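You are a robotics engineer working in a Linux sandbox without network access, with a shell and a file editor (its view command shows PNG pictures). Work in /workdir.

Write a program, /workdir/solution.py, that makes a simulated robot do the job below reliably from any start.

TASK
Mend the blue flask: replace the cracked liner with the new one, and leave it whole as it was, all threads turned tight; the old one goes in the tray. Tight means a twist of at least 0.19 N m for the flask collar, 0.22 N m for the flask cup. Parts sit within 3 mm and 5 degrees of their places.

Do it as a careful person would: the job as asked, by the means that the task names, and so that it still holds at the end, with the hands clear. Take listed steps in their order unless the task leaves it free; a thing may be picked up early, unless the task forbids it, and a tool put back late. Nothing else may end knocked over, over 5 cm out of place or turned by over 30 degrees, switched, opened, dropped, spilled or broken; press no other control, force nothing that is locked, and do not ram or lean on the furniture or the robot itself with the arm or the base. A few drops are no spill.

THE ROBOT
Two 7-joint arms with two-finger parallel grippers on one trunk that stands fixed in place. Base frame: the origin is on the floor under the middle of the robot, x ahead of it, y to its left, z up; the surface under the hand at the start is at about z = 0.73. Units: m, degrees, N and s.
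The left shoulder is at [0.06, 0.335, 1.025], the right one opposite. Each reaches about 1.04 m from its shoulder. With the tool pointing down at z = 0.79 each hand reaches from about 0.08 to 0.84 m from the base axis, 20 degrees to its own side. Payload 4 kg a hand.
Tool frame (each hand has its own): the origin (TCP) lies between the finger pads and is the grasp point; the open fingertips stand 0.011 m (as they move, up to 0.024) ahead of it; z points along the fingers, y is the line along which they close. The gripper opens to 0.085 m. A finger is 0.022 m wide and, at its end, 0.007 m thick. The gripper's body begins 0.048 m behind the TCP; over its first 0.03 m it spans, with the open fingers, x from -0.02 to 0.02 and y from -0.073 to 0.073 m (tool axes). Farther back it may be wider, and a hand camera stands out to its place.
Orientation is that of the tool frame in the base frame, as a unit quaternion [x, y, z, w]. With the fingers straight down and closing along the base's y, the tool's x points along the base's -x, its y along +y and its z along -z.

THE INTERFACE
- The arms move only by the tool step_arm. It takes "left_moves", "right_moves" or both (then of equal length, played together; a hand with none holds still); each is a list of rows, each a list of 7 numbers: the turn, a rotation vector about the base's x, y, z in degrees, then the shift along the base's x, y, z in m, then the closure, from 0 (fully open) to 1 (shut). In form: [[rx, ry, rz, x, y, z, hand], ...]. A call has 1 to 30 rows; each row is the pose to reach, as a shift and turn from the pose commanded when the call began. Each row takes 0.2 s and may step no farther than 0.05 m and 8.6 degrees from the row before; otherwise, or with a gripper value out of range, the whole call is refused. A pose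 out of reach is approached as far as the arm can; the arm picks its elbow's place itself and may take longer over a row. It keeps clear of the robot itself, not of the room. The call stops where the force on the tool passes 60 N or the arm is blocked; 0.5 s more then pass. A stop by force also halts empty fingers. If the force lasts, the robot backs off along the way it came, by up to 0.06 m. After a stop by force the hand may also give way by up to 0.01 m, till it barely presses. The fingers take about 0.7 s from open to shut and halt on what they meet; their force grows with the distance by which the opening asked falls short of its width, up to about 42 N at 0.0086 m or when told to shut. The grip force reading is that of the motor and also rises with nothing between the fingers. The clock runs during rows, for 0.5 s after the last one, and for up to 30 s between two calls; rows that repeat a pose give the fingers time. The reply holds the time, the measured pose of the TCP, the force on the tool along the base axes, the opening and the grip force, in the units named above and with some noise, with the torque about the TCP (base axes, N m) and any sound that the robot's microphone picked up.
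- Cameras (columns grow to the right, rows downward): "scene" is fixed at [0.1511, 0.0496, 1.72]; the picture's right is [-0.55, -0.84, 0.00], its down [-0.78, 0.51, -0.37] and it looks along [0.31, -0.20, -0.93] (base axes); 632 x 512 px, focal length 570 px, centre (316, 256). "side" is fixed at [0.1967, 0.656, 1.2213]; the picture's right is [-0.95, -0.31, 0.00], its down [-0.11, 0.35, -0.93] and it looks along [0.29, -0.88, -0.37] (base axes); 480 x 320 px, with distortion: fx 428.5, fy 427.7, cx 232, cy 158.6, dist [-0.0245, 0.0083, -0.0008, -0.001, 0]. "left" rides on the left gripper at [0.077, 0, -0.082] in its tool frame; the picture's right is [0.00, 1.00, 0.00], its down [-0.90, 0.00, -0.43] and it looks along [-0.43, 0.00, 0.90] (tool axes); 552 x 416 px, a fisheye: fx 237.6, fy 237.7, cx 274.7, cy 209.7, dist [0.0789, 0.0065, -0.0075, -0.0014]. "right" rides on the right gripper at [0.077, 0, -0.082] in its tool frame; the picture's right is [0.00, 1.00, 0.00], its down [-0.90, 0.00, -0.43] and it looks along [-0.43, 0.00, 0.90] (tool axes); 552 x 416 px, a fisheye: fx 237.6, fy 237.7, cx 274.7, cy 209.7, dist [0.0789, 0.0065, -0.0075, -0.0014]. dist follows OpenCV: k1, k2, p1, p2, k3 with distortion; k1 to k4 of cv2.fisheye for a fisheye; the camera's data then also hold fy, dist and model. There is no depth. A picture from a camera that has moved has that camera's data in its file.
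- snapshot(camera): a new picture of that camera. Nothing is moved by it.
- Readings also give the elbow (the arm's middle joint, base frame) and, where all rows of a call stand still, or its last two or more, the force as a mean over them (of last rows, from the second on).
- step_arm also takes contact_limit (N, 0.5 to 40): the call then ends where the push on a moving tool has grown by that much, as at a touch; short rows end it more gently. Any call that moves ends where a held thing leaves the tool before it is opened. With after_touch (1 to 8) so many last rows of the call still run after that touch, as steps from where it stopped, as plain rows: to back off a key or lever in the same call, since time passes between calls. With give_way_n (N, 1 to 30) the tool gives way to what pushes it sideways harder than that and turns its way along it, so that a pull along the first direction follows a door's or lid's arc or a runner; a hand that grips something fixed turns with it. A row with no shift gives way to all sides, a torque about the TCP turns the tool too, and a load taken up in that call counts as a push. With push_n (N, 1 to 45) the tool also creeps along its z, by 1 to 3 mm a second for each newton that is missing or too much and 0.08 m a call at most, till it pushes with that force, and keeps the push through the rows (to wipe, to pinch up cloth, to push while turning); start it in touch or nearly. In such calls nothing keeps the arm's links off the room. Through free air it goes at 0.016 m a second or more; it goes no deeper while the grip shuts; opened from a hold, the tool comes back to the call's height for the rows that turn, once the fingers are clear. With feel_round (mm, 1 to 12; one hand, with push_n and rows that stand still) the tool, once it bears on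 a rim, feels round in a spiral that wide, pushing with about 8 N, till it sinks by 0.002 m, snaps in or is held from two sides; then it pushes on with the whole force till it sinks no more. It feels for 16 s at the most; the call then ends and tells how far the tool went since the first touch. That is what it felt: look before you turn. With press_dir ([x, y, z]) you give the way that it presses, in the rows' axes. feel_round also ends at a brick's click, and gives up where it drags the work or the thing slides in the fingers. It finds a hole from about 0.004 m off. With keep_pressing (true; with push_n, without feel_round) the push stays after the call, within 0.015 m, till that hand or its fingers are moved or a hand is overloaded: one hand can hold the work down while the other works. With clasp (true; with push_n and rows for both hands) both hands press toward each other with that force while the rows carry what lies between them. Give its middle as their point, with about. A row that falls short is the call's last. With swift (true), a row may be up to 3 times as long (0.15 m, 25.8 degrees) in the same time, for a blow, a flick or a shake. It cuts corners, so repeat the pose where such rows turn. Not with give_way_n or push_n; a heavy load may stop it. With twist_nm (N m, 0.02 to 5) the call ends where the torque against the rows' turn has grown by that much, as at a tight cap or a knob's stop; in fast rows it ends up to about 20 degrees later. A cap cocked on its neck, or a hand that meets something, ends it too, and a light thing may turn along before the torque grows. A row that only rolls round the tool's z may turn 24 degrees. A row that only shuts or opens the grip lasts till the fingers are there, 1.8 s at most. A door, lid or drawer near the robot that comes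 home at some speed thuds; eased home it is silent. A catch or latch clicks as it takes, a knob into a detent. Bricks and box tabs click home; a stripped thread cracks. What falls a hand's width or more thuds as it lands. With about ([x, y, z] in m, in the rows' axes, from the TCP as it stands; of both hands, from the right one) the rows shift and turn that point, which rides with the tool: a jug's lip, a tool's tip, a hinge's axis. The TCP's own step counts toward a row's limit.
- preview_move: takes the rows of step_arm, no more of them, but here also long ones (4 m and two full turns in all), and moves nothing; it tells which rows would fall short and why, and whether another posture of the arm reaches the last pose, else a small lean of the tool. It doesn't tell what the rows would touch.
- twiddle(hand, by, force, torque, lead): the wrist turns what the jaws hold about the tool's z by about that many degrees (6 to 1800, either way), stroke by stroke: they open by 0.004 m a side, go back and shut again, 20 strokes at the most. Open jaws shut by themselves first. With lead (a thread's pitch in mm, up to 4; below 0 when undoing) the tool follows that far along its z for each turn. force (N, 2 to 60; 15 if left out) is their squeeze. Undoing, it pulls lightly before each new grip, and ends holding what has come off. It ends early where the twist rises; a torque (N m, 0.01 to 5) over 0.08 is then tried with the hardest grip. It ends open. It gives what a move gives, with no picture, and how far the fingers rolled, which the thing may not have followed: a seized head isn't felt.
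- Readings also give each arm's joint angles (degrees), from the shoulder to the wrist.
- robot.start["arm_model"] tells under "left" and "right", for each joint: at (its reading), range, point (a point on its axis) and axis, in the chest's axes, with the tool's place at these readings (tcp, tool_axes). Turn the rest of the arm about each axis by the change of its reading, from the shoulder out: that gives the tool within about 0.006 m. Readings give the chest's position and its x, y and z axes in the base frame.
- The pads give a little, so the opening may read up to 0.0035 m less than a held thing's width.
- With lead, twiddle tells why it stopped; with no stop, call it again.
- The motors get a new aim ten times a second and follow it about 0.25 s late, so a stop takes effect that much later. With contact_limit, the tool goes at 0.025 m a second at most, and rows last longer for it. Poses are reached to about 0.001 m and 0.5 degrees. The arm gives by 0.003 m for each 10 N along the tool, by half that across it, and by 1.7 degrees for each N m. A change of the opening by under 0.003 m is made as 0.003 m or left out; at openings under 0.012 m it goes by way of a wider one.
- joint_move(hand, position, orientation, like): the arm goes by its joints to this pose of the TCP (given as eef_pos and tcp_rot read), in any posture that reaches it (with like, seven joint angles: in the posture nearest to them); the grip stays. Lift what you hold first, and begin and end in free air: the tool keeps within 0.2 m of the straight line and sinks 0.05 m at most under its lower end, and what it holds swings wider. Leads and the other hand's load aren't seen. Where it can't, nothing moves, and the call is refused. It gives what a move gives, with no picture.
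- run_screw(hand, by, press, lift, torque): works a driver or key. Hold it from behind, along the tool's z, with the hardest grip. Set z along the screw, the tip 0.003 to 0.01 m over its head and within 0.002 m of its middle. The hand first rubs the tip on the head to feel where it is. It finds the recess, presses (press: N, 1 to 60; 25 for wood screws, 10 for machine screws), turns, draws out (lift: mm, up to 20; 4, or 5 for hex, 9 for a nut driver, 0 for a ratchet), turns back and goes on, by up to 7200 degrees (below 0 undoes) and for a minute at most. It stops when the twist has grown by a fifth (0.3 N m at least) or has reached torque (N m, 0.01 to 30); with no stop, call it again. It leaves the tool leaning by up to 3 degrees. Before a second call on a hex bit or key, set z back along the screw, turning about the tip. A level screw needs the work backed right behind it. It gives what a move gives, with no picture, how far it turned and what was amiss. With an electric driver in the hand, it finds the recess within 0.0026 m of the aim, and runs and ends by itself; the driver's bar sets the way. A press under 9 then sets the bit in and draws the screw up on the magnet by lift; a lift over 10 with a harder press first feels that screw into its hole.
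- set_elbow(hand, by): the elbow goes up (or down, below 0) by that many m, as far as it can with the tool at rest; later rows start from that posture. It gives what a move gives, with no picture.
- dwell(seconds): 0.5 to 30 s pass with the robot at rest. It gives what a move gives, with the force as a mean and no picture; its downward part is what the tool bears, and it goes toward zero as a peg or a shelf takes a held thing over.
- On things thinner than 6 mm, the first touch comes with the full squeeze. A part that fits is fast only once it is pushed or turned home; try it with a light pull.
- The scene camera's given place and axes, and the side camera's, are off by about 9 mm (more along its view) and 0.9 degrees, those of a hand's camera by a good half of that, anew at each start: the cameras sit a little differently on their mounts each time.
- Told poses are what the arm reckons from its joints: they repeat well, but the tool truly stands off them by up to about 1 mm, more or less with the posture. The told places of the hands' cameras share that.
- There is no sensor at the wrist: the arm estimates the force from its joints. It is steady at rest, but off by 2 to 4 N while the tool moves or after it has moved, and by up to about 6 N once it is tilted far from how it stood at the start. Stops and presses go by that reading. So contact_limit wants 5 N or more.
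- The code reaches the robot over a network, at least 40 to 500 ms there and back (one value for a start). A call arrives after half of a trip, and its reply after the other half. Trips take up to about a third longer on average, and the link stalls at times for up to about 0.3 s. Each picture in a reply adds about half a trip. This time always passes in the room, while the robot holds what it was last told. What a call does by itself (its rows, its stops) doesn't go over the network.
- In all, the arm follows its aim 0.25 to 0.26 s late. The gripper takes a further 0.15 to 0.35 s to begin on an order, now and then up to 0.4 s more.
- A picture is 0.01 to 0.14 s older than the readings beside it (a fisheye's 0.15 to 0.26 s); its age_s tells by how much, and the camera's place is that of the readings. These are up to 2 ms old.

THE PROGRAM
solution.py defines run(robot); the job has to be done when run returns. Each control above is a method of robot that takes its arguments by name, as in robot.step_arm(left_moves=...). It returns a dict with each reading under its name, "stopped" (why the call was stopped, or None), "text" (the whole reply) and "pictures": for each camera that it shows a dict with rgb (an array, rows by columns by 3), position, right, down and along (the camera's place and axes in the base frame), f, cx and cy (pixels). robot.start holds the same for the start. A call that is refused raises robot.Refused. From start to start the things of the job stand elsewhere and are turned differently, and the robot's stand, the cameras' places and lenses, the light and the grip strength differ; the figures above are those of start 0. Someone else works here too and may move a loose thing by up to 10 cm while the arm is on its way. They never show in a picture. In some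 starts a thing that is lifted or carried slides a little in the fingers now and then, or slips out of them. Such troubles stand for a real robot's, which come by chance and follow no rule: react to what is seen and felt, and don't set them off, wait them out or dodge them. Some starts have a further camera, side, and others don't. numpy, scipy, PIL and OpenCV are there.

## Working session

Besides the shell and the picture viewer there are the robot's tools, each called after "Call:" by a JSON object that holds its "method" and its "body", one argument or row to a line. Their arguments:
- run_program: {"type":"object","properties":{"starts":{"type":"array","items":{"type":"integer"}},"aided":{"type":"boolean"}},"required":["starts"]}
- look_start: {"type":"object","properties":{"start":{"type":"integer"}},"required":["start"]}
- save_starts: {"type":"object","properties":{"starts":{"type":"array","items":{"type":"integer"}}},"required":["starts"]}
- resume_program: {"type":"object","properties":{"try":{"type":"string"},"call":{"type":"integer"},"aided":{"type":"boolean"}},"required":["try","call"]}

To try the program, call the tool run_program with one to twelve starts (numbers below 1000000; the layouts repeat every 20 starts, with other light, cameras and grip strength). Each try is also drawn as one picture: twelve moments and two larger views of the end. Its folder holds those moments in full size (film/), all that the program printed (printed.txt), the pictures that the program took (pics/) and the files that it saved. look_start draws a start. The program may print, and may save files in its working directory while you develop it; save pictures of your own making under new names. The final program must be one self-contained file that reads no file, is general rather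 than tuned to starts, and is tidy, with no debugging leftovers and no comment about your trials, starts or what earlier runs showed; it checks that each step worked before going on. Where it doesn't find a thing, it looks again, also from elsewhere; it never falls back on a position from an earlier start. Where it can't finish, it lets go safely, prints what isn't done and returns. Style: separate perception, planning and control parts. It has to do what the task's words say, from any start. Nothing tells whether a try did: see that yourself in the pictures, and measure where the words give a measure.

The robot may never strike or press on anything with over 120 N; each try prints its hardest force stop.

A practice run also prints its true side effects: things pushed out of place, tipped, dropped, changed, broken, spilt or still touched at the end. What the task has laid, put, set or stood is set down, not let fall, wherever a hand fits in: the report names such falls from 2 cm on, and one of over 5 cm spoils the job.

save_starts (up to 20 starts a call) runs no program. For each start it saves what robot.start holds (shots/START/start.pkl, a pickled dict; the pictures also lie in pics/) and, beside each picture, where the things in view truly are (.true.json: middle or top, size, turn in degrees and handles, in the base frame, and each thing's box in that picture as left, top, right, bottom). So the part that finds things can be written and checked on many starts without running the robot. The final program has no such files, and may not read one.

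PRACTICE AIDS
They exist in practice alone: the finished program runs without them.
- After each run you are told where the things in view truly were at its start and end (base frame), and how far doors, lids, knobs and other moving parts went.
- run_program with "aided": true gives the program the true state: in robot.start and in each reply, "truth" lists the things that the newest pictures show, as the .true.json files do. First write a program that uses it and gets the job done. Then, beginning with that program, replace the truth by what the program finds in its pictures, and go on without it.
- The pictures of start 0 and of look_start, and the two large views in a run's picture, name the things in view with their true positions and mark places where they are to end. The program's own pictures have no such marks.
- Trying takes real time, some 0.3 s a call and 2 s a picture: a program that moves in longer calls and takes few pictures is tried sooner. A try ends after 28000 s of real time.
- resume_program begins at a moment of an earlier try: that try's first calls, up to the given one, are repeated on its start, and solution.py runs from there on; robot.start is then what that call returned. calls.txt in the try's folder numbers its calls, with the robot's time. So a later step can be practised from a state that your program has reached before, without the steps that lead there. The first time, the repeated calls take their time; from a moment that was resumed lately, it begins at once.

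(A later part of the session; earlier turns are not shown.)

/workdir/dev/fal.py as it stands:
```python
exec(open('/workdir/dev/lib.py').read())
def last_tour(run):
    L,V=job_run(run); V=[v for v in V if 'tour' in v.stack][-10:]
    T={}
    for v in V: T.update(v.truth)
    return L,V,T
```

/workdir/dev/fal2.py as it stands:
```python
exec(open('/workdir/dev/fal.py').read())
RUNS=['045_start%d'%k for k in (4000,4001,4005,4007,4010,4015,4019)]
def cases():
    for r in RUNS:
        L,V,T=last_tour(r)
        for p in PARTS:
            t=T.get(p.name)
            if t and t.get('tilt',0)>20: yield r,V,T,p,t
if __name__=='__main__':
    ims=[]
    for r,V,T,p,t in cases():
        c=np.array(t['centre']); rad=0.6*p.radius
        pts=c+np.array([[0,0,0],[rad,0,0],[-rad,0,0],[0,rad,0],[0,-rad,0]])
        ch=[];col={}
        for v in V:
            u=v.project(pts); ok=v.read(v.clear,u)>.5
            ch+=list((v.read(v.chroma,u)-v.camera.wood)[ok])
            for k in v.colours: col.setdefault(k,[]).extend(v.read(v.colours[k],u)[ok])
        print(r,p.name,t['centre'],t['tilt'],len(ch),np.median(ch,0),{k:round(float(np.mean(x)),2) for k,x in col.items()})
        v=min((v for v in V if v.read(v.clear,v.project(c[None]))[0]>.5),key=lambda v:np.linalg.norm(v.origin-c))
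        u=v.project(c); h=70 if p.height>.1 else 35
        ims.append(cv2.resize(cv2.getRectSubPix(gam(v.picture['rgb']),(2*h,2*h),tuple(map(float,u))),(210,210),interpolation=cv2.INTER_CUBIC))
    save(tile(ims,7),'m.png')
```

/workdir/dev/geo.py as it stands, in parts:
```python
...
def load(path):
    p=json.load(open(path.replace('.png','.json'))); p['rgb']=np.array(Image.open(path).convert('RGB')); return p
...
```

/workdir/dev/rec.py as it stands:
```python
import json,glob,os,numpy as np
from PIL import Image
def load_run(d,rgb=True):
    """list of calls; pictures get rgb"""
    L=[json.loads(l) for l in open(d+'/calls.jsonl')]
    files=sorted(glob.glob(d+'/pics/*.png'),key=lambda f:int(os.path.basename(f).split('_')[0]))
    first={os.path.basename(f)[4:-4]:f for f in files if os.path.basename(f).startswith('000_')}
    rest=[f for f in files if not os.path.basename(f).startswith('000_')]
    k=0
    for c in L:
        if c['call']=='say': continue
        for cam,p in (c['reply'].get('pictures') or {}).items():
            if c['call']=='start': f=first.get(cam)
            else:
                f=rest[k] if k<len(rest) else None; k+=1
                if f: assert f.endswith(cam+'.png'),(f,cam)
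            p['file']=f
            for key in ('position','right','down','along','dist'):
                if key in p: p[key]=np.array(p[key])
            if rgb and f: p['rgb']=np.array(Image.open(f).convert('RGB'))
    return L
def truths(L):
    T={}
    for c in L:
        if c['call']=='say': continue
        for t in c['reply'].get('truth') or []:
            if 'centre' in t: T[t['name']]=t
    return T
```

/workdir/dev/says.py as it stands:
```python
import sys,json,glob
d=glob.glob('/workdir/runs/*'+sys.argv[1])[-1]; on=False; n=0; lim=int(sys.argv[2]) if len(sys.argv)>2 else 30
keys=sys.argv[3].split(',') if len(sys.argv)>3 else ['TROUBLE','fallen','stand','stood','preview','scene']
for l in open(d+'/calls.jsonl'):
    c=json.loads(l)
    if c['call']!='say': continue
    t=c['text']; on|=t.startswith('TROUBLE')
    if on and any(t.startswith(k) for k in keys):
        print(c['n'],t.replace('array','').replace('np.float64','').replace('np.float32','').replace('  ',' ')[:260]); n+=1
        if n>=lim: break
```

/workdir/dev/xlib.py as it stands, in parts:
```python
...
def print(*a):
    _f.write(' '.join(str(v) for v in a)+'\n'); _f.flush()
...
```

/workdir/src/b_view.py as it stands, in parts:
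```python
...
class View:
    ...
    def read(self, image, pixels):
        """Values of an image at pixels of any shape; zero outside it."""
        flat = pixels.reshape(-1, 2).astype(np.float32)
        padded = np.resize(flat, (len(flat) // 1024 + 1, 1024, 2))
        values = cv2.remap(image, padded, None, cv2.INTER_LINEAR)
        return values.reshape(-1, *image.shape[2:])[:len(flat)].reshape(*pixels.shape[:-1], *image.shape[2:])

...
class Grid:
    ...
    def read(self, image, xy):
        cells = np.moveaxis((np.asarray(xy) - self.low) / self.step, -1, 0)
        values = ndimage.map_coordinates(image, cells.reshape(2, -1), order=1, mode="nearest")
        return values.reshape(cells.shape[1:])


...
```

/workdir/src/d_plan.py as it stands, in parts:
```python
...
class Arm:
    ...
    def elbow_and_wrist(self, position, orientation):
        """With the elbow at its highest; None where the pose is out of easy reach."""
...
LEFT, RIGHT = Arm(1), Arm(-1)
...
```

```bash
cd /workdir && cat > dev/elb2.py <<'E'
import pickle,numpy as np,collections
rows=pickle.load(open('/workdir/tmp/elb.pkl','rb'))
by=collections.defaultdict(list)
for x in rows: by[x[0]].append(x)
for k,v in by.items():
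    if len(v)<5 or not ('047' in k or '048' in k): continue
    e=np.array([x[2] for x in v]); l=np.array([x[3] for x in v])
    i=e[1:,1].argmin()+1; j=l[1:,1].argmax()+1
    print(k,'R0',e[0][1],'Rmin',e[i],v[i][1],v[i][5][-24:],'| Lmax',l[j],v[j][5][-20:])
E
timeout 500 python dev/elb2.py | tail -48 | cut -c1-200; python dev/show.py 048_start4202 225 250 ct | cut -c1-220; python - <<'E'
import json,glob
f=sorted(glob.glob('/workdir/shots/*/pics/*scene.true.json'))
print(len(f))
import collections
c=collections.Counter()
for p in f[:40]:
    j=json.load(open(p)); 
    for x in (j if isinstance(j,list) else j.get('things',j.get('truth',[]))): c[x['name']]+=1
print(c.most_common(60))
E
```

```text
/047_start4100 R0 -0.3909 Rmin [ 0.16   -0.464   1.4109] 122 clear_hands/go/move | Lmax [0.245  0.4281 1.3901] clear_hands/go/move
/047_start4101 R0 -0.2459 Rmin [ 0.0309 -0.3572  1.4441] 317 survey/tour/move | Lmax [0.361  0.6039 1.1321] elease_flask/go/move
/047_start4102 R0 -0.298 Rmin [ 0.0539 -0.3472  1.4448] 15 survey/tour/move | Lmax [0.4271 0.4967 1.1443] grasp_flask/go/move
/047_start4103 R0 -0.4871 Rmin [ 0.189  -0.4928  1.3912] 63 clear_hands/go/move | Lmax [0.245 0.429 1.39 ] clear_hands/go/move
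/047_start4105 R0 -0.27 Rmin [ 0.057  -0.3479  1.445 ] 15 survey/tour/move | Lmax [0.4088 0.5318 1.1452] elease_flask/go/move
/047_start4107 R0 -0.317 Rmin [ 0.0421 -0.351   1.4451] 270 survey/tour/move | Lmax [0.447  0.4409 1.1458] elease_flask/go/move
/047_start4110 R0 -0.3412 Rmin [ 0.1139 -0.3631  1.441 ] 269 clear_hands/go/move | Lmax [0.4231 0.5121 1.1349] elease_flask/go/move
/047_start4114 R0 -0.23 Rmin [ 0.0559 -0.349   1.4451] 15 survey/tour/move | Lmax [0.403  0.546  1.1359] grasp_flask/go/move
/048_start4202 R0 -0.335 Rmin [ 0.3019 -0.4359  1.3521] 238 follow/go/move | Lmax [0.4281 0.4971 1.1439] grasp_flask/go/move
/048_start4204 R0 -0.2499 Rmin [ 0.173  -0.377   1.4271] 345 fly/go/move | Lmax [0.42   0.5211 1.131 ] elease_flask/go/move
/048_start4206 R0 -0.3399 Rmin [ 0.04   -0.3511  1.445 ] 106 survey/tour/move | Lmax [0.4401 0.479  1.126 ] elease_flask/go/move
/048_start4208 R0 -0.382 Rmin [ 0.156 -0.382  1.431] 1 rvey/tour/change_posture | Lmax [0.0079 0.3691 1.44  ] survey/tour/move
/048_start4209 R0 -0.3372 Rmin [ 0.419  -0.4199  1.226 ] 126 follow/go/move | Lmax [0.4009 0.5529 1.1308] elease_flask/go/move
/048_start4211 R0 -0.3639 Rmin [ 0.1481 -0.3639  1.4349] 1 rvey/tour/change_posture | Lmax [0.242 0.432 1.39 ] clear_hands/go/move
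/048_start4213 R0 -0.3161 Rmin [ 0.274  -0.5841  1.2829] 89 follow/go/move | Lmax [0.43   0.4869 1.1481] elease_flask/go/move
/048_start4214 R0 -0.2511 Rmin [ 0.3051 -0.438   1.3491] 141 lower/feel/move | Lmax [0.4001 0.5509 1.1369] grasp_flask/go/move
/048_start4216 R0 -0.1891 Rmin [ 0.323  -0.4859  1.314 ] 101 follow/go/move | Lmax [0.2468 0.4281 1.3891] clear_hands/go/move
/048_start4217 R0 -0.3322 Rmin [ 0.3669 -0.414   1.2999] 141 follow/go/move | Lmax [0.4551 0.462  1.087 ] grasp_flask/go/move
226 494s survey/tour/move r [0.46, -0.1351, 1.0595] F [1.1, -0.8, -0.1] gap 0.0851  
229 498s survey/tour/move r [0.4203, -0.1853, 1.0808] F [-0.3, 0.9, 0.8] gap 0.0851  
232 502s survey/tour/move r [0.4, -0.2596, 1.1] F [0.1, -0.5, 0.8] gap 0.0851  
232 502s find flask [((0.37), [0.48, 0.06]), ((0.12), [0.7466, -0.0263]), ((0.16), [0.3415, 0.1211])]
232 502s find flask [((0.29), [0.48, 0.06]), ((0.11), [0.7408, -0.0251]), ((0.13), [0.3419, 0.1211])]
232 502s tray 0.91 0.35 Tray(xy=array([ 0.414, -0.192]), yaw=np.int64(0))
232 502s find collar [((0.15), [0.6323, -0.1858]), ((0.06), [0.6823, 0.1583]), ((0.14), [0.3242, -0.1465])]
232 502s fallen collar 1 [((0.39), (0.48), [0.641, -0.181, 0.749], 180, 0)]
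232 502s scene ['cracked liner'] [0.48 0.06] {'new liner': array([0.34  , 0.1206]), 'cup': array([ 0.3797, -0.0394]), 'stopper': array([ 0.56  , -0.0593])} {'collar': (array([ 0.6413, -0.1807,  0.7675]), array([ 0.,  0.,
233 502s preview right every row is in reach
234 508s stand_up/set_gap/rows r [0.4, -0.2596, 1.0995] F [0.1, -0.8, 0.3] gap 0.0818  
235 511s fly/go/move r [0.6411, -0.1807, 1.0097] F [-0.1, -1.5, 0.8] gap 0.0818  
236 511s stand collar right [-0.0008  0.    ] 0.52 [ 0.6741  0.6709 -0.309 ] [-0.2563  0.7884 -0.5592] Pose(foot=array([ 0.6447, -0.154 ,  0.7529]), axis=array([-0.2511,  0.7469,  0.6157]), quality=0.0)
237 514s follow/go/move r [0.6382, -0.1844, 0.945] F [-0.8, 1.2, 0.2] gap 0.0825  
238 515s follow/go/move r [0.6361, -0.1812, 0.8935] F [0.4, 2.1, 0.4] gap 0.0818 stopped in row 4 (right hand): the arm was blocked (upper arm on somet 
238 515s TROUBLE the right hand was stopped: stopped in row 4 (right hand): the arm was blocked (upper arm on something outside); the commanded pose is now the measured one
239 517s let_go/go/move r [0.6362, -0.1841, 0.9985] F [-1.1, 0.4, 1.0] gap 0.0825  
240 520s clear_hands/go/move r [0.4001, -0.26, 1.0998] F [0.3, -0.5, 1.3] gap 0.0818  
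241 522s clear_hands/set_gap/rows r [0.4003, -0.2599, 1.0997] F [-0.1, -0.6, 1.3] gap 0.0851  
242 528s survey/tour/change_posture l [0.4002, 0.2979, 1.1204] F [-1.3, -0.9, 0.0] gap 0.0848  
243 534s survey/tour/change_posture r [0.3998, -0.2601, 1.1196] F [-1.5, -0.6, 1.8] gap 0.0851  
244 537s survey/tour/move r [0.4384, -0.1119, 1.0807] F [1.7, -0.5, 0.6] gap 0.0851  
247 542s survey/tour/move r [0.5477, -0.1026, 1.1194] F [-0.5, -0.7, 0.5] gap 0.0851  
250 545s survey/tour/move r [0.5375, -0.1429, 1.0506] F [0.2, -0.9, 0.2] gap 0.0851  
20
[('tray', 35), ('flask casing', 20), ('new liner', 20), ('flask cup', 20), ('lemon box', 14), ('leaflet', 8), ('lime box', 7), ('teal mailer right inner wall', 6), ('teal mailer right back ear', 3), ('teal mailer right wall top', 3), ('teal mailer right outer wall', 3), ('teal mailer right lid wing', 2), ('teal mailer right front ear', 1)]
```

```bash
cd /workdir && cat dev/lib.py | head -40; cat dev/fal7.py; cat > dev/elb3.py <<'E'
import json,glob,numpy as np,sys
sys.path.insert(0,'/workdir')
src=''.join(open(f).read() for f in sorted(glob.glob('/workdir/src/*.py')))
exec(src)
np.set_printoptions(precision=3,suppress=True,linewidth=200)
for run in sys.argv[1:]:
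    d=glob.glob('/workdir/runs/*'+run)[-1]
    print(run)
    for l in open(d+'/calls.jsonl'):
        c=json.loads(l)
        if c['call']=='say' or 'stand_up' not in c['stack'] or c['call'] in('snapshot','preview_move'): continue
        r=c['reply']; h='left' if 'left_moves' in c['args'] or c['args'].get('hand')=='left' else 'right'
        arm=LEFT if h=='left' else RIGHT
        p=np.array(r[h+'_eef_pos']); R=Rotation.from_quat(r[h+'_tcp_rot']).as_matrix()
        ew=arm.elbow_and_wrist(p,R)
        e=np.array(r[h+'_elbow'])
        if abs(e[1])>0.37: print(c['n'],c['call'],h[0],'elbow',e,'pred',ew and ew[0],'wrist',ew and ew[1],r[h+'_joint angles'],(r['stopped'] or '')[:20])
E
timeout 500 python dev/elb3.py 048_start4202 048_start4214 048_start4209 048_start4216 048_start4217 | cut -c1-220
```

```text
import sys,glob,time; sys.path.insert(0,'/workdir/dev')
from rec import *
for _f in sorted(glob.glob('/workdir/src/*.py')): exec(compile(open(_f).read(),_f,'exec'))
say=print
np.set_printoptions(suppress=True,precision=2,linewidth=220)
def views_of(L,cams=None):
    cams=cams or {'left':Camera(),'right':Camera()}; V=[]; gap={}
    for c in L:
        if c['call']=='say': continue
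        for h in cams:
            gap[h]=c['reply'].get(h+'_finger_gap',gap.get(h))
            p=(c['reply'].get('pictures') or {}).get(h)
            if p and 'rgb' in p:
                v=View(p,cams[h],gap[h]); v.hand=h; v.call=c; V.append(v)
    return V,cams
def save(im,name='a.png'): Image.fromarray(np.clip(im,0,255).astype(np.uint8)).save('/workdir/tmp/'+name)
def tile(ims,cols):
    ims=list(ims)+[ims[0]*0]*(-len(ims)%cols)
    return np.vstack([np.hstack(ims[i:i+cols]) for i in range(0,len(ims),cols)])
import pickle
def survey(d):
    L=load_run(d); cal=pickle.load(open('/workdir/tmp/cal.pkl','rb'))[d]; C={h:Camera() for h in cal}
    for h in C: C[h].mount,C[h].wood=cal[h]
    return L,views_of(L,C)[0],truths(L)
def draw(v,shape,pose,im=None,col=(255,0,0)):
    im=v.picture['rgb'].copy() if im is None else im
    P,_=contour(shape,pose,v.origin); u=v.project(P); ok=v.read(v.clear,u)>0.5
    for a in u[ok].round().astype(int): im[a[1],a[0]]=col
    return im
import re
def job_run(d):
    """calls, views (with the run's own calibration); each view gets .n, .tcp, .R, .truth, .stack"""
    d=glob.glob('/workdir/runs/*'+d+'*')[-1] if not d.startswith('/') else d
    L=load_run(d); C={h:Camera() for h in('left','right')}; table=0.73
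    for c in L:
        if c['call']=='say' and c['text'].startswith('cal '):
            x=np.array([float(v) for v in re.findall(r'-?\d+\.\d*(?:e-?\d+)?',c['text'])]); table=x[0]
            C['left'].mount,C['left'].wood,C['right'].mount,C['right'].wood=x[1:7],x[7:9],x[9:15],x[15:17]
    V=[]; R={}
    for c in L:
_lib=1
exec(open('/workdir/dev/fal6.py').read())
rng=np.random.default_rng(0); res=[]
import __main__
for f in sorted(glob.glob('/workdir/tmp/scene_045*.pkl')):
    S=load_scene(f)
    if S is None: continue
    for k in range(25):
        p=PARTS[rng.integers(5)]; sc=replace(S.without(p),fallen={})
        while True:
            xy=sc.flask.xy+rng.normal(0,0.12,2); tilt=p.tilts[rng.integers(len(p.tilts))]
            q=settled(p,xy,tilt,rng.uniform(0,360),lambda xy:sc.table+sc.tray.relief(xy))
            pts=q.along(np.linspace(0,p.height,8))
            if sc.clearance(np.column_stack([pts,np.full(8,p.radius)]))>-0.002 and sc.surroundings.bare_radius(xy)>0.02: break
        t0=time.time(); P=next(plan_righting(replace(sc,fallen={p:q}),p),None); t=time.time()-t0
        kind='none' if P is None else 'shift' if abs(P.end.tilt-q.tilt)<1 else 'turn'
        res.append((p.name,kind,t))
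        if P is None: print(f[-8:-4],p.name,xy,tilt,'room',round(1000*sc.clearance(np.column_stack([pts,np.full(8,p.radius)]))),f'{t:.1f}s',flush=True)
from collections import Counter
print(sorted(Counter((a,b) for a,b,_ in res).items()),max(t for *_,t in res))
048_start4202
238 step_arm r elbow [ 0.302 -0.436  1.352] pred [ 0.297 -0.33   1.373] wrist [ 0.489 -0.325  1.124] [-22.1, 39.4, -33.6, 107.2, -47.5, 10.5, 90.9] stopped in row 4 (ri
048_start4214
139 step_arm r elbow [ 0.242 -0.427  1.392] pred [ 0.227 -0.32   1.411] wrist [ 0.405 -0.305  1.152] [-26.2, 29.9, -41.0, 120.9, -32.6, 30.5, 104.4] stopped in row 5 (ri
140 step_arm r elbow [ 0.273 -0.426  1.375] pred [ 0.256 -0.314  1.397] wrist [ 0.402 -0.298  1.119] [-22.6, 34.2, -38.2, 123.4, -36.7, 23.4, 112.0] stopped in row 12 (r
141 step_arm r elbow [ 0.305 -0.438  1.349] pred [ 0.284 -0.305  1.38 ] wrist [ 0.4   -0.29   1.088] [-22.4, 40.1, -40.2, 124.9, -36.7, 15.4, 115.4] stopped in row 11 (r
142 step_arm r elbow [ 0.304 -0.435  1.351] pred [ 0.284 -0.306  1.38 ] wrist [ 0.398 -0.292  1.088] [-21.9, 39.6, -39.4, 125.2, -36.7, 14.9, 114.8] 
048_start4209
048_start4216
048_start4217
```

```bash
cd /workdir && cat runs/048_start4217/printed.txt | cut -c1-200; python dev/show.py 048_start4217 430 620 t | grep -v "find \|tray \|slide\|note\|screw \|tight " | cut -c1-250 | head -90
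```

```text
Trouble: the new liner has slipped out of the left hand.
TEST DROP stopper [ 0.58 -0.08]
Trouble: the stopper was dropped for the test.
Trouble: the stopper has slipped out of the right hand.
Trouble: the cup does not go into its place.
Trouble: the cup does not go into its place.
Trouble: the right hand did not get hold of the cup.
Trouble: the flask or the tray is not found.
Trouble: the cup does not go into its place.
Trouble: the flask or the tray is not found.
Trouble: the flask or the tray is not found.
Not done: the cup is not known to be in place on the flask.
Not done: the cracked liner is not known to be in the tray.
430 919s flask ['new liner', 'collar'] [0.5178 0.0224] [0.5182 0.022 ] 0.41 0.42
435 928s locate stopper False (array([ 0.0012, -0.0003]), (0.24))
437 932s locate stopper True (array([0.0019, 0.0003]), (0.21))
447 952s TROUBLE the stopper has slipped out of the right hand
473 1009s scene ['new liner', 'collar', 'stopper'] [0.5176 0.0219] {'cup': array([ 0.3998, -0.0609]), 'cracked liner': array([ 0.5172, -0.194 ])} {}
473 1009s plan 0.012 14 0.009
473 1009s hold Hold(azimuth=-75, spot=array([0.5176, 0.0219]), lift=0.0) []
479 1029s side [ 0.0016 -0.0019  0.    ] 0.42
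481 1032s side [-0.0003  0.0006  0.    ] 0.4
491 1052s flask ['new liner', 'collar', 'stopper'] [0.5188 0.0222] [0.5184 0.0222] 0.36 0.31
497 1063s pull stopper 0.0124 [ 0.9 -0.7 -0.7]
502 1073s bare 0.0
504 1081s down stopper [ 0.      0.0007 -0.0112]
513 1096s flask ['new liner', 'collar'] [0.5183 0.0222] [0.5186 0.0222] 0.41 0.41
517 1106s locate stopper False (array([ 0.0034, -0.0013]), (0.49))
519 1110s locate stopper True (array([ 0.0016, -0.0003]), (0.35))
529 1129s seat stopper 0.0126 [ 0.0008 -0.0006]
532 1150s seat stopper 0.0099 [0.0015 0.001 ]
540 1163s flask ['new liner', 'collar', 'stopper'] [0.5196 0.0226] [0.5199 0.0229] 0.32 0.31
544 1172s locate cup False (array([0., 0.]), (0.59))
546 1176s locate cup True (array([ 0.0003, -0.0003]), (0.49))
557 1200s seat cup 0.0081 [0.0004 0.0015]
558 1200s height cup [0.     0.0023 0.0144] 0.49
561 1221s seat cup 0.0073 [-0.      0.0002]
562 1221s height cup [0.0004 0.0004 0.0126] 0.39
565 1242s seat cup 0.0069 [-0.0034  0.0013]
566 1242s height cup [-0.0036  0.0019  0.0131] 0.44
566 1242s TROUBLE the cup does not go into its place
571 1255s down cup [ 0.0004 -0.0004 -0.0005]
598 1316s scene ['new liner', 'collar', 'stopper'] [0.5174 0.0222] {'cracked liner': array([ 0.5172, -0.194 ]), 'cup': array([0.3804, 0.0396])} {}
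598 1316s plan 0.012 14 0.04
598 1316s hold Hold(azimuth=-95, spot=array([0.5174, 0.0222]), lift=0.0) []
604 1335s side [ 0.0009 -0.0019  0.    ] 0.4
606 1338s side [0.     0.0006 0.    ] 0.39
616 1358s flask ['new liner', 'collar', 'stopper'] [0.5188 0.0224] [0.518  0.0224] 0.32 0.35
620 1366s locate cup False (array([-0.0003,  0.0006]), (0.59))
```

```bash
cd /workdir && python dev/says.py 048_start4209 30 preview,stand,scene | cut -c1-250; python - <<'E'
import json
for l in open('/workdir/runs/048_start4209/calls.jsonl'):
    c=json.loads(l)
    if c['call']=='preview_move' and 'fall short' in c['reply']['text']: print(c['n'],len(list(c['args'].values())[0]),c['reply']['text'][:900]); break
E
```

```text
155 scene ['cracked liner'] [0.4171 0.1054] {'new liner': ([0.5526, 0.1186]), 'cup': ([ 0.4808, -0.0187]), 'stopper': ([ 0.3802, -0.0391])} {'collar': (([ 0.3623, -0.1702, 0.7677]), ([ 0., 0., -1.]))}
156 preview right right hand would fall short: row 4, 5, 6, 7 (row 4: the arm would meet the robot's body; short by 0.034 m and 12.0 degrees; another posture of the arm reaches the last pose)
157 preview right right hand would fall short: row 4, 5, 6, 7 (row 4: the arm would meet the robot's body; short by 0.034 m and 12.0 degrees; another posture of the arm reaches the last pose)
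158 preview right right hand would fall short: row 4, 5, 6, 7 (row 4: the arm would meet the robot's body; short by 0.034 m and 12.0 degrees; another posture of the arm reaches the last pose)
159 preview right every row is in reach
162 stand collar right [ 0.   -0.0008] 0.5 [ 0. 0. -1.] [ 0. 0. -1.] Pose(foot=([ 0.36 , -0.14 , 0.7677]), axis=([ 0., 0., -1.]), quality=0.0)
203 scene ['cracked liner'] [0.4171 0.1054] {'new liner': ([0.5526, 0.1186]), 'cup': ([ 0.4808, -0.0187]), 'stopper': ([ 0.3802, -0.0391])} {'collar': (([ 0.36 , -0.14 , 0.7677]), ([ 0., 0., -1.]))}
204 preview right right hand would fall short: row 4, 5, 6, 7 (row 4: the arm would meet the robot's body; short by 0.028 m and 10.0 degrees; another posture of the arm reaches the last pose)
205 preview right right hand would fall short: row 4, 5, 6, 7 (row 4: the arm would meet the robot's body; short by 0.028 m and 10.0 degrees; another posture of the arm reaches the last pose)
206 preview right right hand would fall short: row 4, 5, 6, 7 (row 4: the arm would meet the robot's body; short by 0.028 m and 10.0 degrees; another posture of the arm reaches the last pose)
207 preview right every row is in reach
210 stand collar right [ 0.   -0.0008] 0.52 [ 0. 0. -1.] [ 0. 0. -1.] Pose(foot=([ 0.36 , -0.14 , 0.7677]), axis=([ 0., 0., -1.]), quality=0.0)
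251 scene ['cracked liner'] [0.4171 0.1054] {'new liner': ([0.5526, 0.1186]), 'cup': ([ 0.4808, -0.0187]), 'stopper': ([ 0.3802, -0.0391])} {'collar': (([ 0.3595, -0.1392, 0.7677]), ([ 0., 0., -1.]))}
252 preview right right hand would fall short: row 4, 5, 6, 7, 8 (row 4: the arm would meet the robot's body; short by 0.044 m and 16.0 degrees; another posture of the arm reaches the last pose)
253 preview right right hand would fall short: row 4, 5, 6, 7, 8 (row 4: the arm would meet the robot's body; short by 0.044 m and 16.0 degrees; another posture of the arm reaches the last pose)
254 preview right right hand would fall short: row 4, 5, 6, 7 (row 4: the arm would meet the robot's body; short by 0.044 m and 16.0 degrees; another posture of the arm reaches the last pose)
255 preview right every row is in reach
258 stand collar right [0. 0.] 0.52 [ 0. 0. -1.] [ 0. 0. -1.] Pose(foot=([ 0.34 , -0.14 , 0.7677]), axis=([ 0., 0., -1.]), quality=0.0)
299 scene ['cracked liner'] [0.4171 0.1054] {'new liner': ([0.5526, 0.1186]), 'cup': ([ 0.4808, -0.0187]), 'stopper': ([ 0.3802, -0.0391])} {'collar': (([ 0.34 , -0.1397, 0.7677]), ([ 0., 0., -1.]))}
300 preview right right hand would fall short: row 4, 5, 6, 7, 8 (row 4: the arm would meet the robot's body; short by 0.044 m and 16.0 degrees; another posture of the arm reaches the last pose)
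301 preview right right hand would fall short: row 4, 5, 6, 7, 8 (row 4: the arm would meet the robot's body; short by 0.044 m and 16.0 degrees; another posture of the arm reaches the last pose)
302 preview right right hand would fall short: row 4, 5, 6, 7 (row 4: the arm would meet the robot's body; short by 0.044 m and 16.0 degrees; another posture of the arm reaches the last pose)
303 preview right every row is in reach
306 stand collar right [ 0.   -0.0008] 0.54 [ 0. 0. -1.] [ 0. 0. -1.] Pose(foot=([ 0.34 , -0.14 , 0.7677]), axis=([ 0., 0., -1.]), quality=0.0)
347 scene ['cracked liner'] [0.4171 0.1054] {'new liner': ([0.5526, 0.1186]), 'cup': ([ 0.4808, -0.0187]), 'stopper': ([ 0.3802, -0.0391])} {'collar': (([ 0.34 , -0.1397, 0.7677]), ([ 0., 0., -1.]))}
348 preview right right hand would fall short: row 4, 5, 6, 7, 8 (row 4: the arm would meet the robot's body; short by 0.045 m and 16.0 degrees; another posture of the arm reaches the last pose)
349 preview right right hand would fall short: row 4, 5, 6, 7, 8 (row 4: the arm would meet the robot's body; short by 0.045 m and 16.0 degrees; another posture of the arm reaches the last pose)
350 preview right right hand would fall short: row 4, 5, 6, 7 (row 4: the arm would meet the robot's body; short by 0.045 m and 16.0 degrees; another posture of the arm reaches the last pose)
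351 preview right every row is in reach
354 stand collar right [0. 0.] 0.56 [ 0. 0. -1.] [ 0. 0. -1.] Pose(foot=([ 0.34 , -0.14 , 0.7677]), axis=([ 0., 0., -1.]), quality=0.0)
156 20 right hand would fall short: row 4, 5, 6, 7 (row 4: the arm would meet the robot's body; short by 0.034 m and 12.0 degrees; another posture of the arm reaches the last pose)
```

```bash
cd /workdir && python dev/show.py 048_start4217 90 450 | grep "stand\|stood\|fallen\|scene\|find stopper\|TROUBLE\|locate stopper\|seat" | cut -c1-330 | head -50; python dev/show.py 048_start4217 436 448 c | cut -c1-220
```

```text
152 311s TROUBLE the stopper was dropped for the test
177 369s find stopper [((0.18), [0.5769, -0.0823])]
177 369s fallen stopper 16 [((0.28), (0.34), [0.579, -0.081, 0.75], 90, -140), ((0.24), (0.3), [0.579, -0.082, 0.75], 90, -150), ((0.22), (0.27), [0.568, -0.09, 0.75], 90, 40)]
177 369s scene ['cracked liner', 'collar'] [0.5186 0.0206] {'new liner': array([0.4013, 0.1006]), 'cup': array([ 0.3998, -0.0609])} {'stopper': (array([ 0.5906, -0.0713,  0.75  ]), array([-0.766 , -0.6428,  0.    ]))}
181 383s stand stopper right [0.0008 0.0015] 0.39 [ 0.  0. -1.] [ 0.  0. -1.] Pose(foot=array([ 0.6703, -0.2279,  0.75  ]), axis=array([ 0.6254, -0.7803,  0.    ]), quality=0.0)
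196 412s stood Pose(foot=array([ 0.6699, -0.228 ,  0.75  ]), axis=array([ 0.6256, -0.7801, -0.0018]), quality=0.0) Pose(foot=array([ 0.6703, -0.2279,  0.75  ]), axis=array([ 0.6254, -0.7803,  0.    ]), quality=0.0)
222 464s find stopper [((0.33), [0.678, -0.242])]
222 464s fallen stopper 63 [((0.29), (0.36), [0.677, -0.24, 0.75], 90, -50), ((0.28), (0.34), [0.681, -0.246, 0.75], 60, 110), ((0.27), (0.33), [0.682, -0.246, 0.75], 60, 120)]
222 464s scene ['cracked liner', 'collar'] [0.5189 0.0209] {'new liner': array([0.4013, 0.1006]), 'cup': array([ 0.3998, -0.0609])} {'stopper': (array([ 0.6668, -0.2281,  0.75  ]), array([ 0.6428, -0.766 ,  0.    ]))}
229 479s stand stopper right [ 0.0008 -0.0023] 0.45 [ 0.  0. -1.] [ 0.  0. -1.] Pose(foot=array([ 0.6715, -0.287 ,  0.75  ]), axis=array([ 0.548 , -0.8365,  0.    ]), quality=0.0)
245 508s stood Pose(foot=array([ 0.6715, -0.2869,  0.75  ]), axis=array([ 0.5651, -0.825 , -0.0017]), quality=0.0) Pose(foot=array([ 0.6715, -0.287 ,  0.75  ]), axis=array([ 0.548 , -0.8365,  0.    ]), quality=0.0)
271 558s find stopper [((0.37), [0.678, -0.304])]
271 558s scene ['cracked liner', 'collar'] [0.5186 0.0206] {'new liner': array([0.4013, 0.1006]), 'cup': array([ 0.3998, -0.0609]), 'stopper': array([ 0.678, -0.304])} {}
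275 574s find stopper [((0.24), [0.6784, -0.3152])]
289 601s find stopper [((0.32), [0.6768, -0.3037])]
328 701s find stopper [((0.31), [0.6778, -0.3049])]
349 742s find stopper [((0.31), [0.6784, -0.3054])]
365 776s seat new liner 0.0001 [0.0016 0.0003]
373 789s find stopper [((0.31), [0.6784, -0.3057])]
387 821s seat collar 0.0005 [-0.0005  0.0002]
430 919s find stopper [((0.31), [0.6791, -0.3066])]
435 928s find stopper [((0.24), [0.6791, -0.3043])]
435 928s locate stopper False (array([ 0.0012, -0.0003]), (0.24))
437 932s find stopper [((0.21), [0.6813, -0.304])]
437 932s locate stopper True (array([0.0019, 0.0003]), (0.21))
447 952s TROUBLE the stopper has slipped out of the right hand
436 932s fly/go/move r [0.6795, -0.3037, 0.7914] F [1.9, 0.0, 0.2] gap 0.0624  
437 932s find stopper [((0.21), [0.6813, -0.304])]
437 932s locate stopper True (array([0.0019, 0.0003]), (0.21))
438 934s close_on/go/move r [0.6809, -0.3039, 0.7928] F [1.4, -0.7, 0.3] gap 0.0624  
439 936s close_on/feel/move r [0.681, -0.3038, 0.7656] F [2.0, -0.9, 0.6] gap 0.0624  
440 939s grip/set_gap/rows r [0.6812, -0.304, 0.766] F [0.8, -1.5, 3.7] gap 0.0335  
441 939s note stopper 0
442 943s bring/go/move r [0.6812, -0.3042, 0.9718] F [0.7, -1.9, -0.1] gap 0.0335  
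443 947s bring/go/move r [0.5176, 0.0222, 0.9727] F [0.9, -0.7, -0.3] gap 0.0335  
444 947s slide stopper -1.0 -13.0 0.82
445 947s slide casing 0.0 0.5 0.85
446 951s lower/feel/move r [0.5181, 0.0223, 0.9477] F [1.1, -0.9, -0.8] gap 0.0333 stopped in row 9 (right hand): the force on the tool changed by as muc 
447 952s lower/feel/move r [0.5182, 0.0224, 0.9476] F [0.3, -1.2, 0.3] gap 0.0328 stopped in row 3 (right hand): the force on the tool changed by as muc 
447 952s TROUBLE the stopper has slipped out of the right hand
448 954s clear_hands/set_gap/rows r [0.5181, 0.0225, 0.9477] F [0.2, -1.2, 0.2] gap 0.0525  
```

View /workdir/runs/048_start4217/film.png

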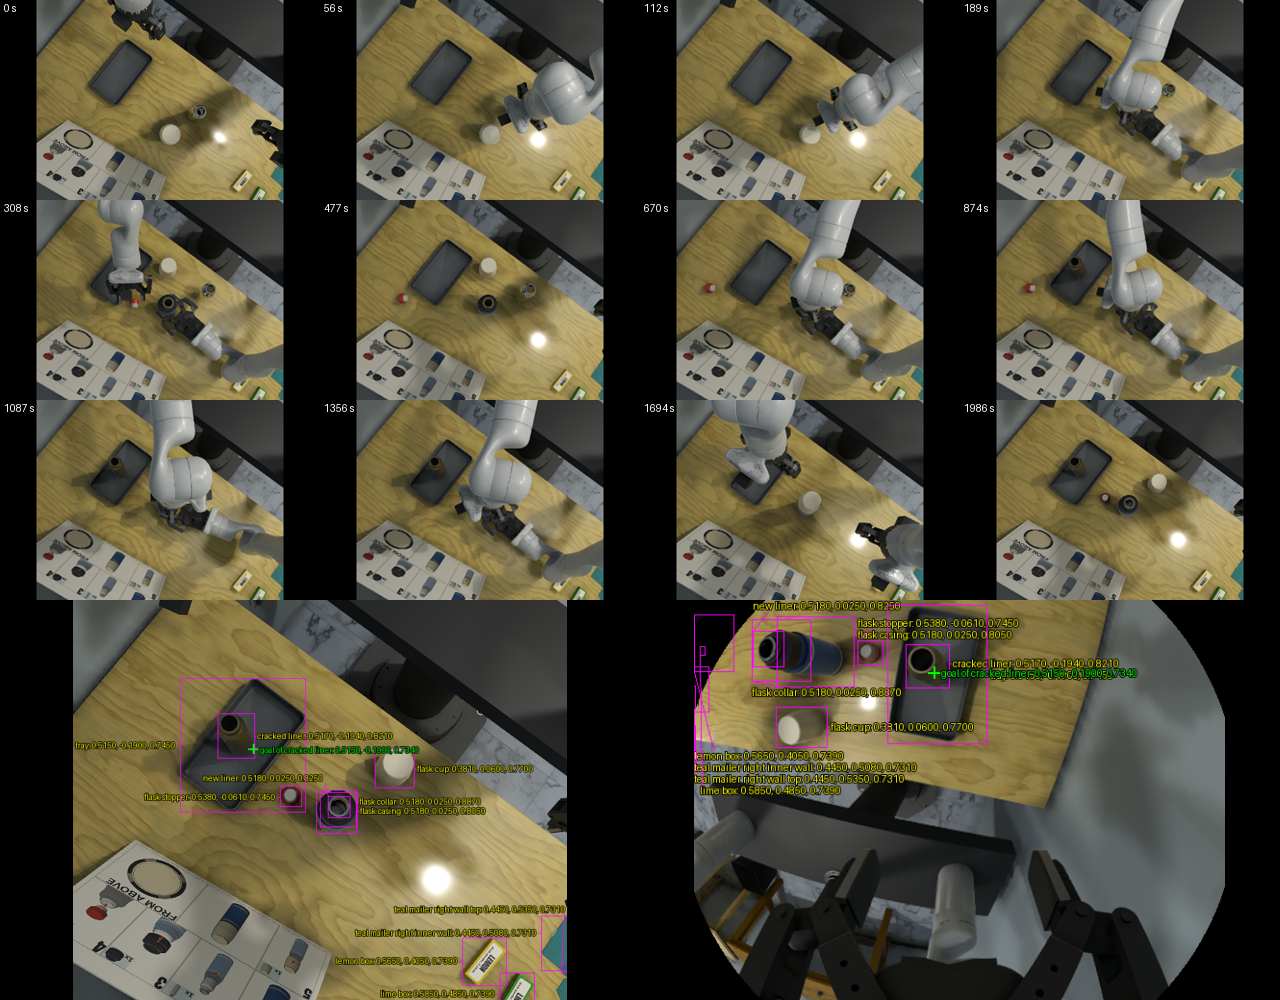

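```bash
cd /workdir && cat > dev/qual.py <<'E'
import json,glob,re,numpy as np,collections
Q=collections.defaultdict(list); G=collections.defaultdict(list); S=collections.defaultdict(list); F=collections.defaultdict(list)
for d in sorted(glob.glob('/workdir/runs/04[0-8]*')):
    try: f=open(d+'/calls.jsonl')
    except: continue
    last=None
    for l in f:
        try: c=json.loads(l)
        except: continue
        if c['call']!='say':
            if c['call']!='snapshot': last=c
            continue
        t=c['text'].replace('np.float64','').replace('np.float32','')
        m=re.match(r'locate (.*) (True|False) .*\((\d\.\d+)\)\)',t)
        if m: Q[m[1],m[2]].append((float(m[3]),d[-9:]))
        m=re.match(r'note (.*) 0',t)
        if m and last:
            h='left' if 'left_moves' in last['args'] else 'right'
            G[m[1]].append((last['reply'][h+'_finger_gap'],d[-9:]))
        m=re.match(r'seat (.*) (-?\d\.\d+) ',t)
        if m: S[m[1]].append((float(m[2]),d[-9:]))
        m=re.match(r'flask (\[.*?\]) \[.*\] \[.*\] (\S+) (\S+)',t)
        if m: F[m[1]].append((min(float(m[2]),float(m[3])),d[-9:]))
for name,D in(('Q',Q),('G',G),('S',S),('F',F)):
  for k,v in sorted(D.items()):
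    v.sort(); print(name,k,len(v),'low',[(a,b[-4:]) for a,b in v[:4]],'med',v[len(v)//2][0],'hi',[(a,b[-4:]) for a,b in v[-3:]])
E
timeout 500 python dev/qual.py; cat dev/fal3.py dev/fal6.py
```

```text
Q ('collar', 'False') 33 low [(0.36, '4005'), (0.4, '4019'), (0.4, '4214'), (0.42, '2006')] med 0.45 hi [(0.52, '2010'), (0.52, '2015'), (0.52, '4100')]
Q ('collar', 'True') 33 low [(0.26, '2006'), (0.28, '4005'), (0.28, '4110'), (0.28, '4211')] med 0.38 hi [(0.46, '2016'), (0.47, '2013'), (0.47, '4216')]
Q ('cracked liner', 'False') 30 low [(0.3, '2006'), (0.32, '4105'), (0.35, '1007'), (0.35, '4211')] med 0.41 hi [(0.47, '2004'), (0.47, '4107'), (0.48, '4107')]
Q ('cracked liner', 'True') 30 low [(0.3, '2006'), (0.31, '4105'), (0.31, '4211'), (0.32, '4213')] med 0.4 hi [(0.46, '4107'), (0.47, '4107'), (0.48, '4107')]
Q ('cup', 'False') 39 low [(0.45, '4012'), (0.51, '4005'), (0.54, '1000'), (0.54, '2006')] med 0.58 hi [(0.61, '2008'), (0.62, '2015'), (0.64, '4001')]
Q ('cup', 'True') 39 low [(0.29, '2006'), (0.32, '4012'), (0.35, '1000'), (0.35, '1000')] med 0.42 hi [(0.46, '4217'), (0.48, '4217'), (0.49, '4217')]
Q ('new liner', 'False') 63 low [(0.25, '1007'), (0.25, '2015'), (0.26, '2010'), (0.29, '2004')] med 0.4 hi [(0.53, '4208'), (0.54, '4019'), (0.55, '4110')]
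Q ('new liner', 'True') 63 low [(0.27, '2006'), (0.27, '4001'), (0.29, '4211'), (0.3, '4007')] med 0.37 hi [(0.49, '2013'), (0.49, '2017'), (0.53, '4019')]
Q ('stopper', 'False') 37 low [(0.24, '4217'), (0.49, '4217'), (0.54, '1000'), (0.57, '4012')] med 0.63 hi [(0.66, '2015'), (0.66, '4010'), (0.68, '4214')]
Q ('stopper', 'True') 36 low [(0.21, '4217'), (0.33, '2006'), (0.35, '4217'), (0.36, '4211')] med 0.47 hi [(0.55, '4100'), (0.57, '1000'), (0.57, '4214')]
G casing 88 low [(0.0635, '2015'), (0.0635, '4110'), (0.0635, '4110'), (0.0636, '2001')] med 0.064 hi [(0.0648, '2017'), (0.0648, '4019'), (0.0648, '4102')]
G collar 72 low [(0.0571, '2002'), (0.0571, '2015'), (0.0571, '4101'), (0.0571, '4102')] med 0.058 hi [(0.0585, '2002'), (0.0585, '4110'), (0.0585, '4214')]
G cracked liner 40 low [(0.0318, '4204'), (0.0319, '2012'), (0.032, '2008'), (0.032, '4007')] med 0.0326 hi [(0.0329, '4019'), (0.0329, '4019'), (0.0329, '4105')]
G cup 75 low [(0.064, '2004'), (0.064, '2004'), (0.064, '2008'), (0.064, '4211')] med 0.0652 hi [(0.0654, '2010'), (0.0654, '2010'), (0.0654, '4110')]
G new liner 63 low [(0.0318, '4204'), (0.0319, '2001'), (0.0319, '2012'), (0.0319, '2017')] med 0.0324 hi [(0.0329, '4000'), (0.0329, '4102'), (0.0329, '4204')]
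G stopper 73 low [(0.0335, '4217'), (0.0371, '4209'), (0.0372, '2002'), (0.0372, '2010')] med 0.0377 hi [(0.0381, '4216'), (0.04, '4217'), (0.0403, '4217')]
S collar 18 low [(-0.0006, '2008'), (-0.0005, '4211'), (-0.0001, '4107'), (-0.0, '1000')] med 0.0002 hi [(0.0061, '4107'), (0.0079, '4206'), (0.008, '2015')]
S collar -0.0 [ 1 low [(0.0005, '1007')] med 0.0005 hi [(0.0005, '1007')]
S collar -0.0001 [ 1 low [(0.0007, '4216')] med 0.0007 hi [(0.0007, '4216')]
S collar -0.0003 [ 1 low [(0.0004, '4100')] med 0.0004 hi [(0.0004, '4100')]
S collar 0.0 [ 1 low [(0.0007, '2012')] med 0.0007 hi [(0.0007, '2012')]
S collar 0.0001 [ 1 low [(0.0007, '2004')] med 0.0007 hi [(0.0007, '2004')]
S collar 0.0002 [ 3 low [(0.0003, '4103'), (0.0007, '2010'), (0.0008, '4105')] med 0.0007 hi [(0.0003, '4103'), (0.0007, '2010'), (0.0008, '4105')]
S collar 0.0004 [ 1 low [(0.0001, '2016')] med 0.0001 hi [(0.0001, '2016')]
S collar 0.0074 [ 2 low [(0.0003, '2008'), (0.0005, '4211')] med 0.0005 hi [(0.0003, '2008'), (0.0005, '4211')]
S cup 29 low [(-0.0001, '1007'), (-0.0001, '4105'), (-0.0001, '4214'), (0.0, '2002')] med 0.0003 hi [(0.0079, '4217'), (0.0079, '4217'), (0.0081, '4217')]
S cup -0.0 [ 1 low [(0.0007, '4107')] med 0.0007 hi [(0.0007, '4107')]
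S cup 0.0 [ 1 low [(0.0002, '2012')] med 0.0002 hi [(0.0002, '2012')]
S cup 0.0003 [ 1 low [(0.0005, '2006')] med 0.0005 hi [(0.0005, '2006')]
S cup 0.0004 [ 1 low [(0.0001, '4211')] med 0.0001 hi [(0.0001, '4211')]
S cup 0.0005 [ 1 low [(0.0001, '4216')] med 0.0001 hi [(0.0001, '4216')]
S new liner 19 low [(-0.0001, '1000'), (-0.0001, '1007'), (0.0, '2006'), (0.0, '2010')] med 0.0001 hi [(0.0003, '4211'), (0.0003, '4213'), (0.0007, '4216')]
S new liner 0.0 [0.0014 1 low [(0.001, '4107')] med 0.001 hi [(0.001, '4107')]
S new liner 0.0001 [-0.0003  1 low [(0.001, '4206')] med 0.001 hi [(0.001, '4206')]
S new liner 0.0002 [ 2 low [(0.0002, '4110'), (0.0007, '2008')] med 0.0007 hi [(0.0002, '4110'), (0.0007, '2008')]
S new liner 0.0002 [-0.0002 1 low [(-0.001, '2002')] med -0.001 hi [(-0.001, '2002')]
S new liner 0.0004 [ 1 low [(0.0002, '4204')] med 0.0002 hi [(0.0002, '4204')]
S stopper 18 low [(-0.0024, '1000'), (-0.0002, '1007'), (-0.0002, '4100'), (0.0, '2012')] med 0.0002 hi [(0.0004, '4211'), (0.0004, '4213'), (0.0007, '2006')]
S stopper -0.0002 [ 1 low [(0.0005, '2008')] med 0.0005 hi [(0.0005, '2008')]
S stopper 0.0 [ 1 low [(0.0005, '2010')] med 0.0005 hi [(0.0005, '2010')]
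S stopper 0.0001 [ 2 low [(0.0003, '4216'), (0.0007, '2004')] med 0.0007 hi [(0.0003, '4216'), (0.0007, '2004')]
S stopper 0.0002 [ 1 low [(0.0001, '1000')] med 0.0001 hi [(0.0001, '1000')]
S stopper 0.0003 [ 1 low [(0.0009, '4105')] med 0.0009 hi [(0.0009, '4105')]
S stopper 0.0099 [0.0015 1 low [(0.001, '4217')] med 0.001 hi [(0.001, '4217')]
S stopper 0.0126 [ 1 low [(0.0008, '4217')] med 0.0008 hi [(0.0008, '4217')]
F ['cracked liner', 'collar', 'stopper', 'cup'] 39 low [(0.32, '4202'), (0.35, '4211'), (0.36, '4005'), (0.39, '4110')] med 0.44 hi [(0.49, '2012'), (0.49, '2015'), (0.5, '4209')]
F ['cracked liner', 'collar', 'stopper'] 37 low [(0.36, '2006'), (0.37, '4211'), (0.38, '4001'), (0.38, '4214')] med 0.43 hi [(0.46, '4012'), (0.47, '2016'), (0.48, '4209')]
F ['cracked liner', 'collar'] 37 low [(0.33, '2006'), (0.35, '4001'), (0.35, '4213'), (0.36, '4007')] med 0.4 hi [(0.43, '4110'), (0.44, '4209'), (0.46, '4012')]
F ['cracked liner'] 35 low [(0.33, '4214'), (0.34, '4105'), (0.35, '2006'), (0.35, '4001')] med 0.39 hi [(0.41, '4216'), (0.42, '4012'), (0.42, '4100')]
F ['new liner', 'collar', 'stopper', 'cup'] 1 low [(0.29, '4217')] med 0.29 hi [(0.29, '4217')]
F ['new liner', 'collar', 'stopper'] 37 low [(0.3, '4217'), (0.31, '4217'), (0.31, '4217'), (0.31, '4217')] med 0.41 hi [(0.45, '4100'), (0.46, '2016'), (0.46, '4216')]
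F ['new liner', 'collar'] 28 low [(0.32, '4211'), (0.33, '2006'), (0.34, '4214'), (0.35, '4213')] med 0.41 hi [(0.45, '2012'), (0.45, '2016'), (0.45, '2017')]
F ['new liner'] 26 low [(0.31, '2006'), (0.31, '4105'), (0.31, '4211'), (0.32, '4213')] med 0.36 hi [(0.37, '4217'), (0.38, '4100'), (0.4, '2002')]
F [] 26 low [(0.37, '2006'), (0.39, '4105'), (0.4, '4213'), (0.4, '4217')] med 0.44 hi [(0.46, '1000'), (0.46, '4100'), (0.47, '2016')]
__name__='x'
exec(open('/workdir/dev/fal2.py').read())
say=lambda *a: None
import functools
@functools.cache
def first_scene(r):
    L,V=job_run(r); return read_scene(V[:10],V[0].table,[OLD_LINER,COLLAR,STOPPER,CUP],{},None)
def more():
    yield from cases()
    for r,p,c,t in (('045_start4007',OLD_LINER,(.339,-.183,.774),77),('045_start4007',CUP,(0.259,-0.086,0.763),97),('045_start4005',CUP,(0.488,-0.037,0.763),97),('045_start4005',STOPPER,(0.395,-0.088,0.745),180)):
        L,V,T=last_tour(r); yield r,V,T,p,{'centre':c,'tilt':t}

def one(x):
    r,V,T,p,t=x; S=first_scene(r); t0=time.time()
    f=find_fallen(p,V,S.table,lambda xy:S.table+S.tray.relief(xy),lambda xy:S.surroundings.bare_radius(xy)>0.012)
    u=judge(p,V,at(t['centre'],S.table))
    print(r,p.name,t['tilt'],f and f"q{f.quality:.2f} t{np.degrees(np.arccos(f.axis[2])):.0f} {((f.along(p.height/2)-t['centre'])*1000).round().astype(int)}",f'upright {u.quality:.2f}',f'{time.time()-t0:.1f}s',flush=True)
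if 'lib' not in sys.argv:
    for x in more(): one(x)
exec(open('/workdir/dev/fal.py').read())
say=lambda *a: None
import pickle
def load_scene(f):
    S=pickle.load(open(f,'rb'))
    if S is None: return None
    S.loose={PARTS_[p.name]:q for p,q in S.loose.items()}; S.fallen={PARTS_[p.name]:q for p,q in S.fallen.items()}
    return S
d=lambda P:(P.arm.side,round(P.arm.roll(*P.down[-1])),round(np.degrees(np.arccos(min(1,-P.down[-1][1][2,2])))),'->',round(P.arm.roll(*P.up[0])),round(np.degrees(np.arccos(min(1,-P.up[0][1][2,2])))),P.end.xy.round(2).tolist(),float(round(P.over[0][0][2]-S.table,2)),'tilt',round(P.end.tilt))
if '_lib' not in globals():
  for f in sorted(glob.glob('/workdir/tmp/scene_045*.pkl')):
    S=load_scene(f)
    if S is None: continue
    print(f[-13:],'flask',S.flask.xy,'tray',S.tray.xy,S.tray.yaw,{p.name:q.xy for p,q in S.loose.items()})
    for p,q in S.fallen.items():
        t0=time.time(); plans=list(islice(plan_righting(S,p),1))
        tilt,az=np.degrees([np.arccos(q.axis[2]),np.arctan2(q.axis[1],q.axis[0])])
        print('   fallen',p.name,q.along(p.height/2).round(3),'tilt',round(tilt),'az',round(az),[d(P) for P in plans[:1]],len(plans),f'{time.time()-t0:.1f}s',flush=True)
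        if 0:
            sc=S.without(p); pinch=q.along(p.waist); gap=open_gap(by_waist(p))
            for arm in (RIGHT,LEFT):
                for way in (1,-1):
                    roll=wrap(az+90-90*way-arm.bearing(q.xy)); out=[]
                    for lean in range(-70,71,10):
                        if abs(lean+way*(tilt if tilt<150 else 90))>=MOST_LEAN: continue
                        pos=poses_between(arm,(*pinch,roll,lean),(*pinch,roll,lean),1); b=hand_balls(*pos[0],gap)
                        out.append((lean,round(1000*room_along(sc,arm,pos,gap)),round(1000*(distance_from(p,q,b[:,:3])-b[:,3]).min())))
                    print('       ',arm.side,way,round(roll),out)
```

```bash
cd /workdir && sed -n 40,70p dev/lib.py; cat dev/fal.py | head -40; cat dev/rec.py | head -40
```

```text
    for c in L:
        if c['call']=='say': continue
        R.update(c['reply'])
        for h in C:
            p=(c['reply'].get('pictures') or {}).get(h)
            if p and 'rgb' in p:
                v=View(p,C[h],R[h+'_finger_gap']); v.hand=h; v.n=c['n']; v.stack=c['stack']; v.table=table
                v.tcp=np.array(R[h+'_eef_pos']); v.R=Rotation.from_quat(R[h+'_tcp_rot']).as_matrix(); v.readings=dict(R)
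                v.truth={t['name'].replace('flask ',''):t for t in c['reply'].get('truth') or [] if 'centre' in t}; V.append(v)
    return L,V
_P=PARTS; PARTS_={p.name:p for p in(CUP,COLLAR,STOPPER,NEW_LINER,OLD_LINER,CASING)}
def true_foot(v,name):
    t=v.truth.get(name); return None if t is None else np.array(t['centre'])-UP*{'collar':0.0185,'stopper':0.0155}.get(name,PARTS_[name].height/2)
def gam(im,g=0.7): return np.ascontiguousarray((255*(im/255.)**g).astype(np.uint8))
exec(open('/workdir/dev/lib.py').read())
def last_tour(run):
    L,V=job_run(run); V=[v for v in V if 'tour' in v.stack][-10:]
    T={}
    for v in V: T.update(v.truth)
    return L,V,T
import json,glob,os,numpy as np
from PIL import Image
def load_run(d,rgb=True):
    """list of calls; pictures get rgb"""
    L=[json.loads(l) for l in open(d+'/calls.jsonl')]
    files=sorted(glob.glob(d+'/pics/*.png'),key=lambda f:int(os.path.basename(f).split('_')[0]))
    first={os.path.basename(f)[4:-4]:f for f in files if os.path.basename(f).startswith('000_')}
    rest=[f for f in files if not os.path.basename(f).startswith('000_')]
    k=0
    for c in L:
        if c['call']=='say': continue
        for cam,p in (c['reply'].get('pictures') or {}).items():
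            if c['call']=='start': f=first.get(cam)
            else:
                f=rest[k] if k<len(rest) else None; k+=1
                if f: assert f.endswith(cam+'.png'),(f,cam)
            p['file']=f
            for key in ('position','right','down','along','dist'):
                if key in p: p[key]=np.array(p[key])
            if rgb and f: p['rgb']=np.array(Image.open(f).convert('RGB'))
    return L
def truths(L):
    T={}
    for c in L:
        if c['call']=='say': continue
        for t in c['reply'].get('truth') or []:
            if 'centre' in t: T[t['name']]=t
    return T
```

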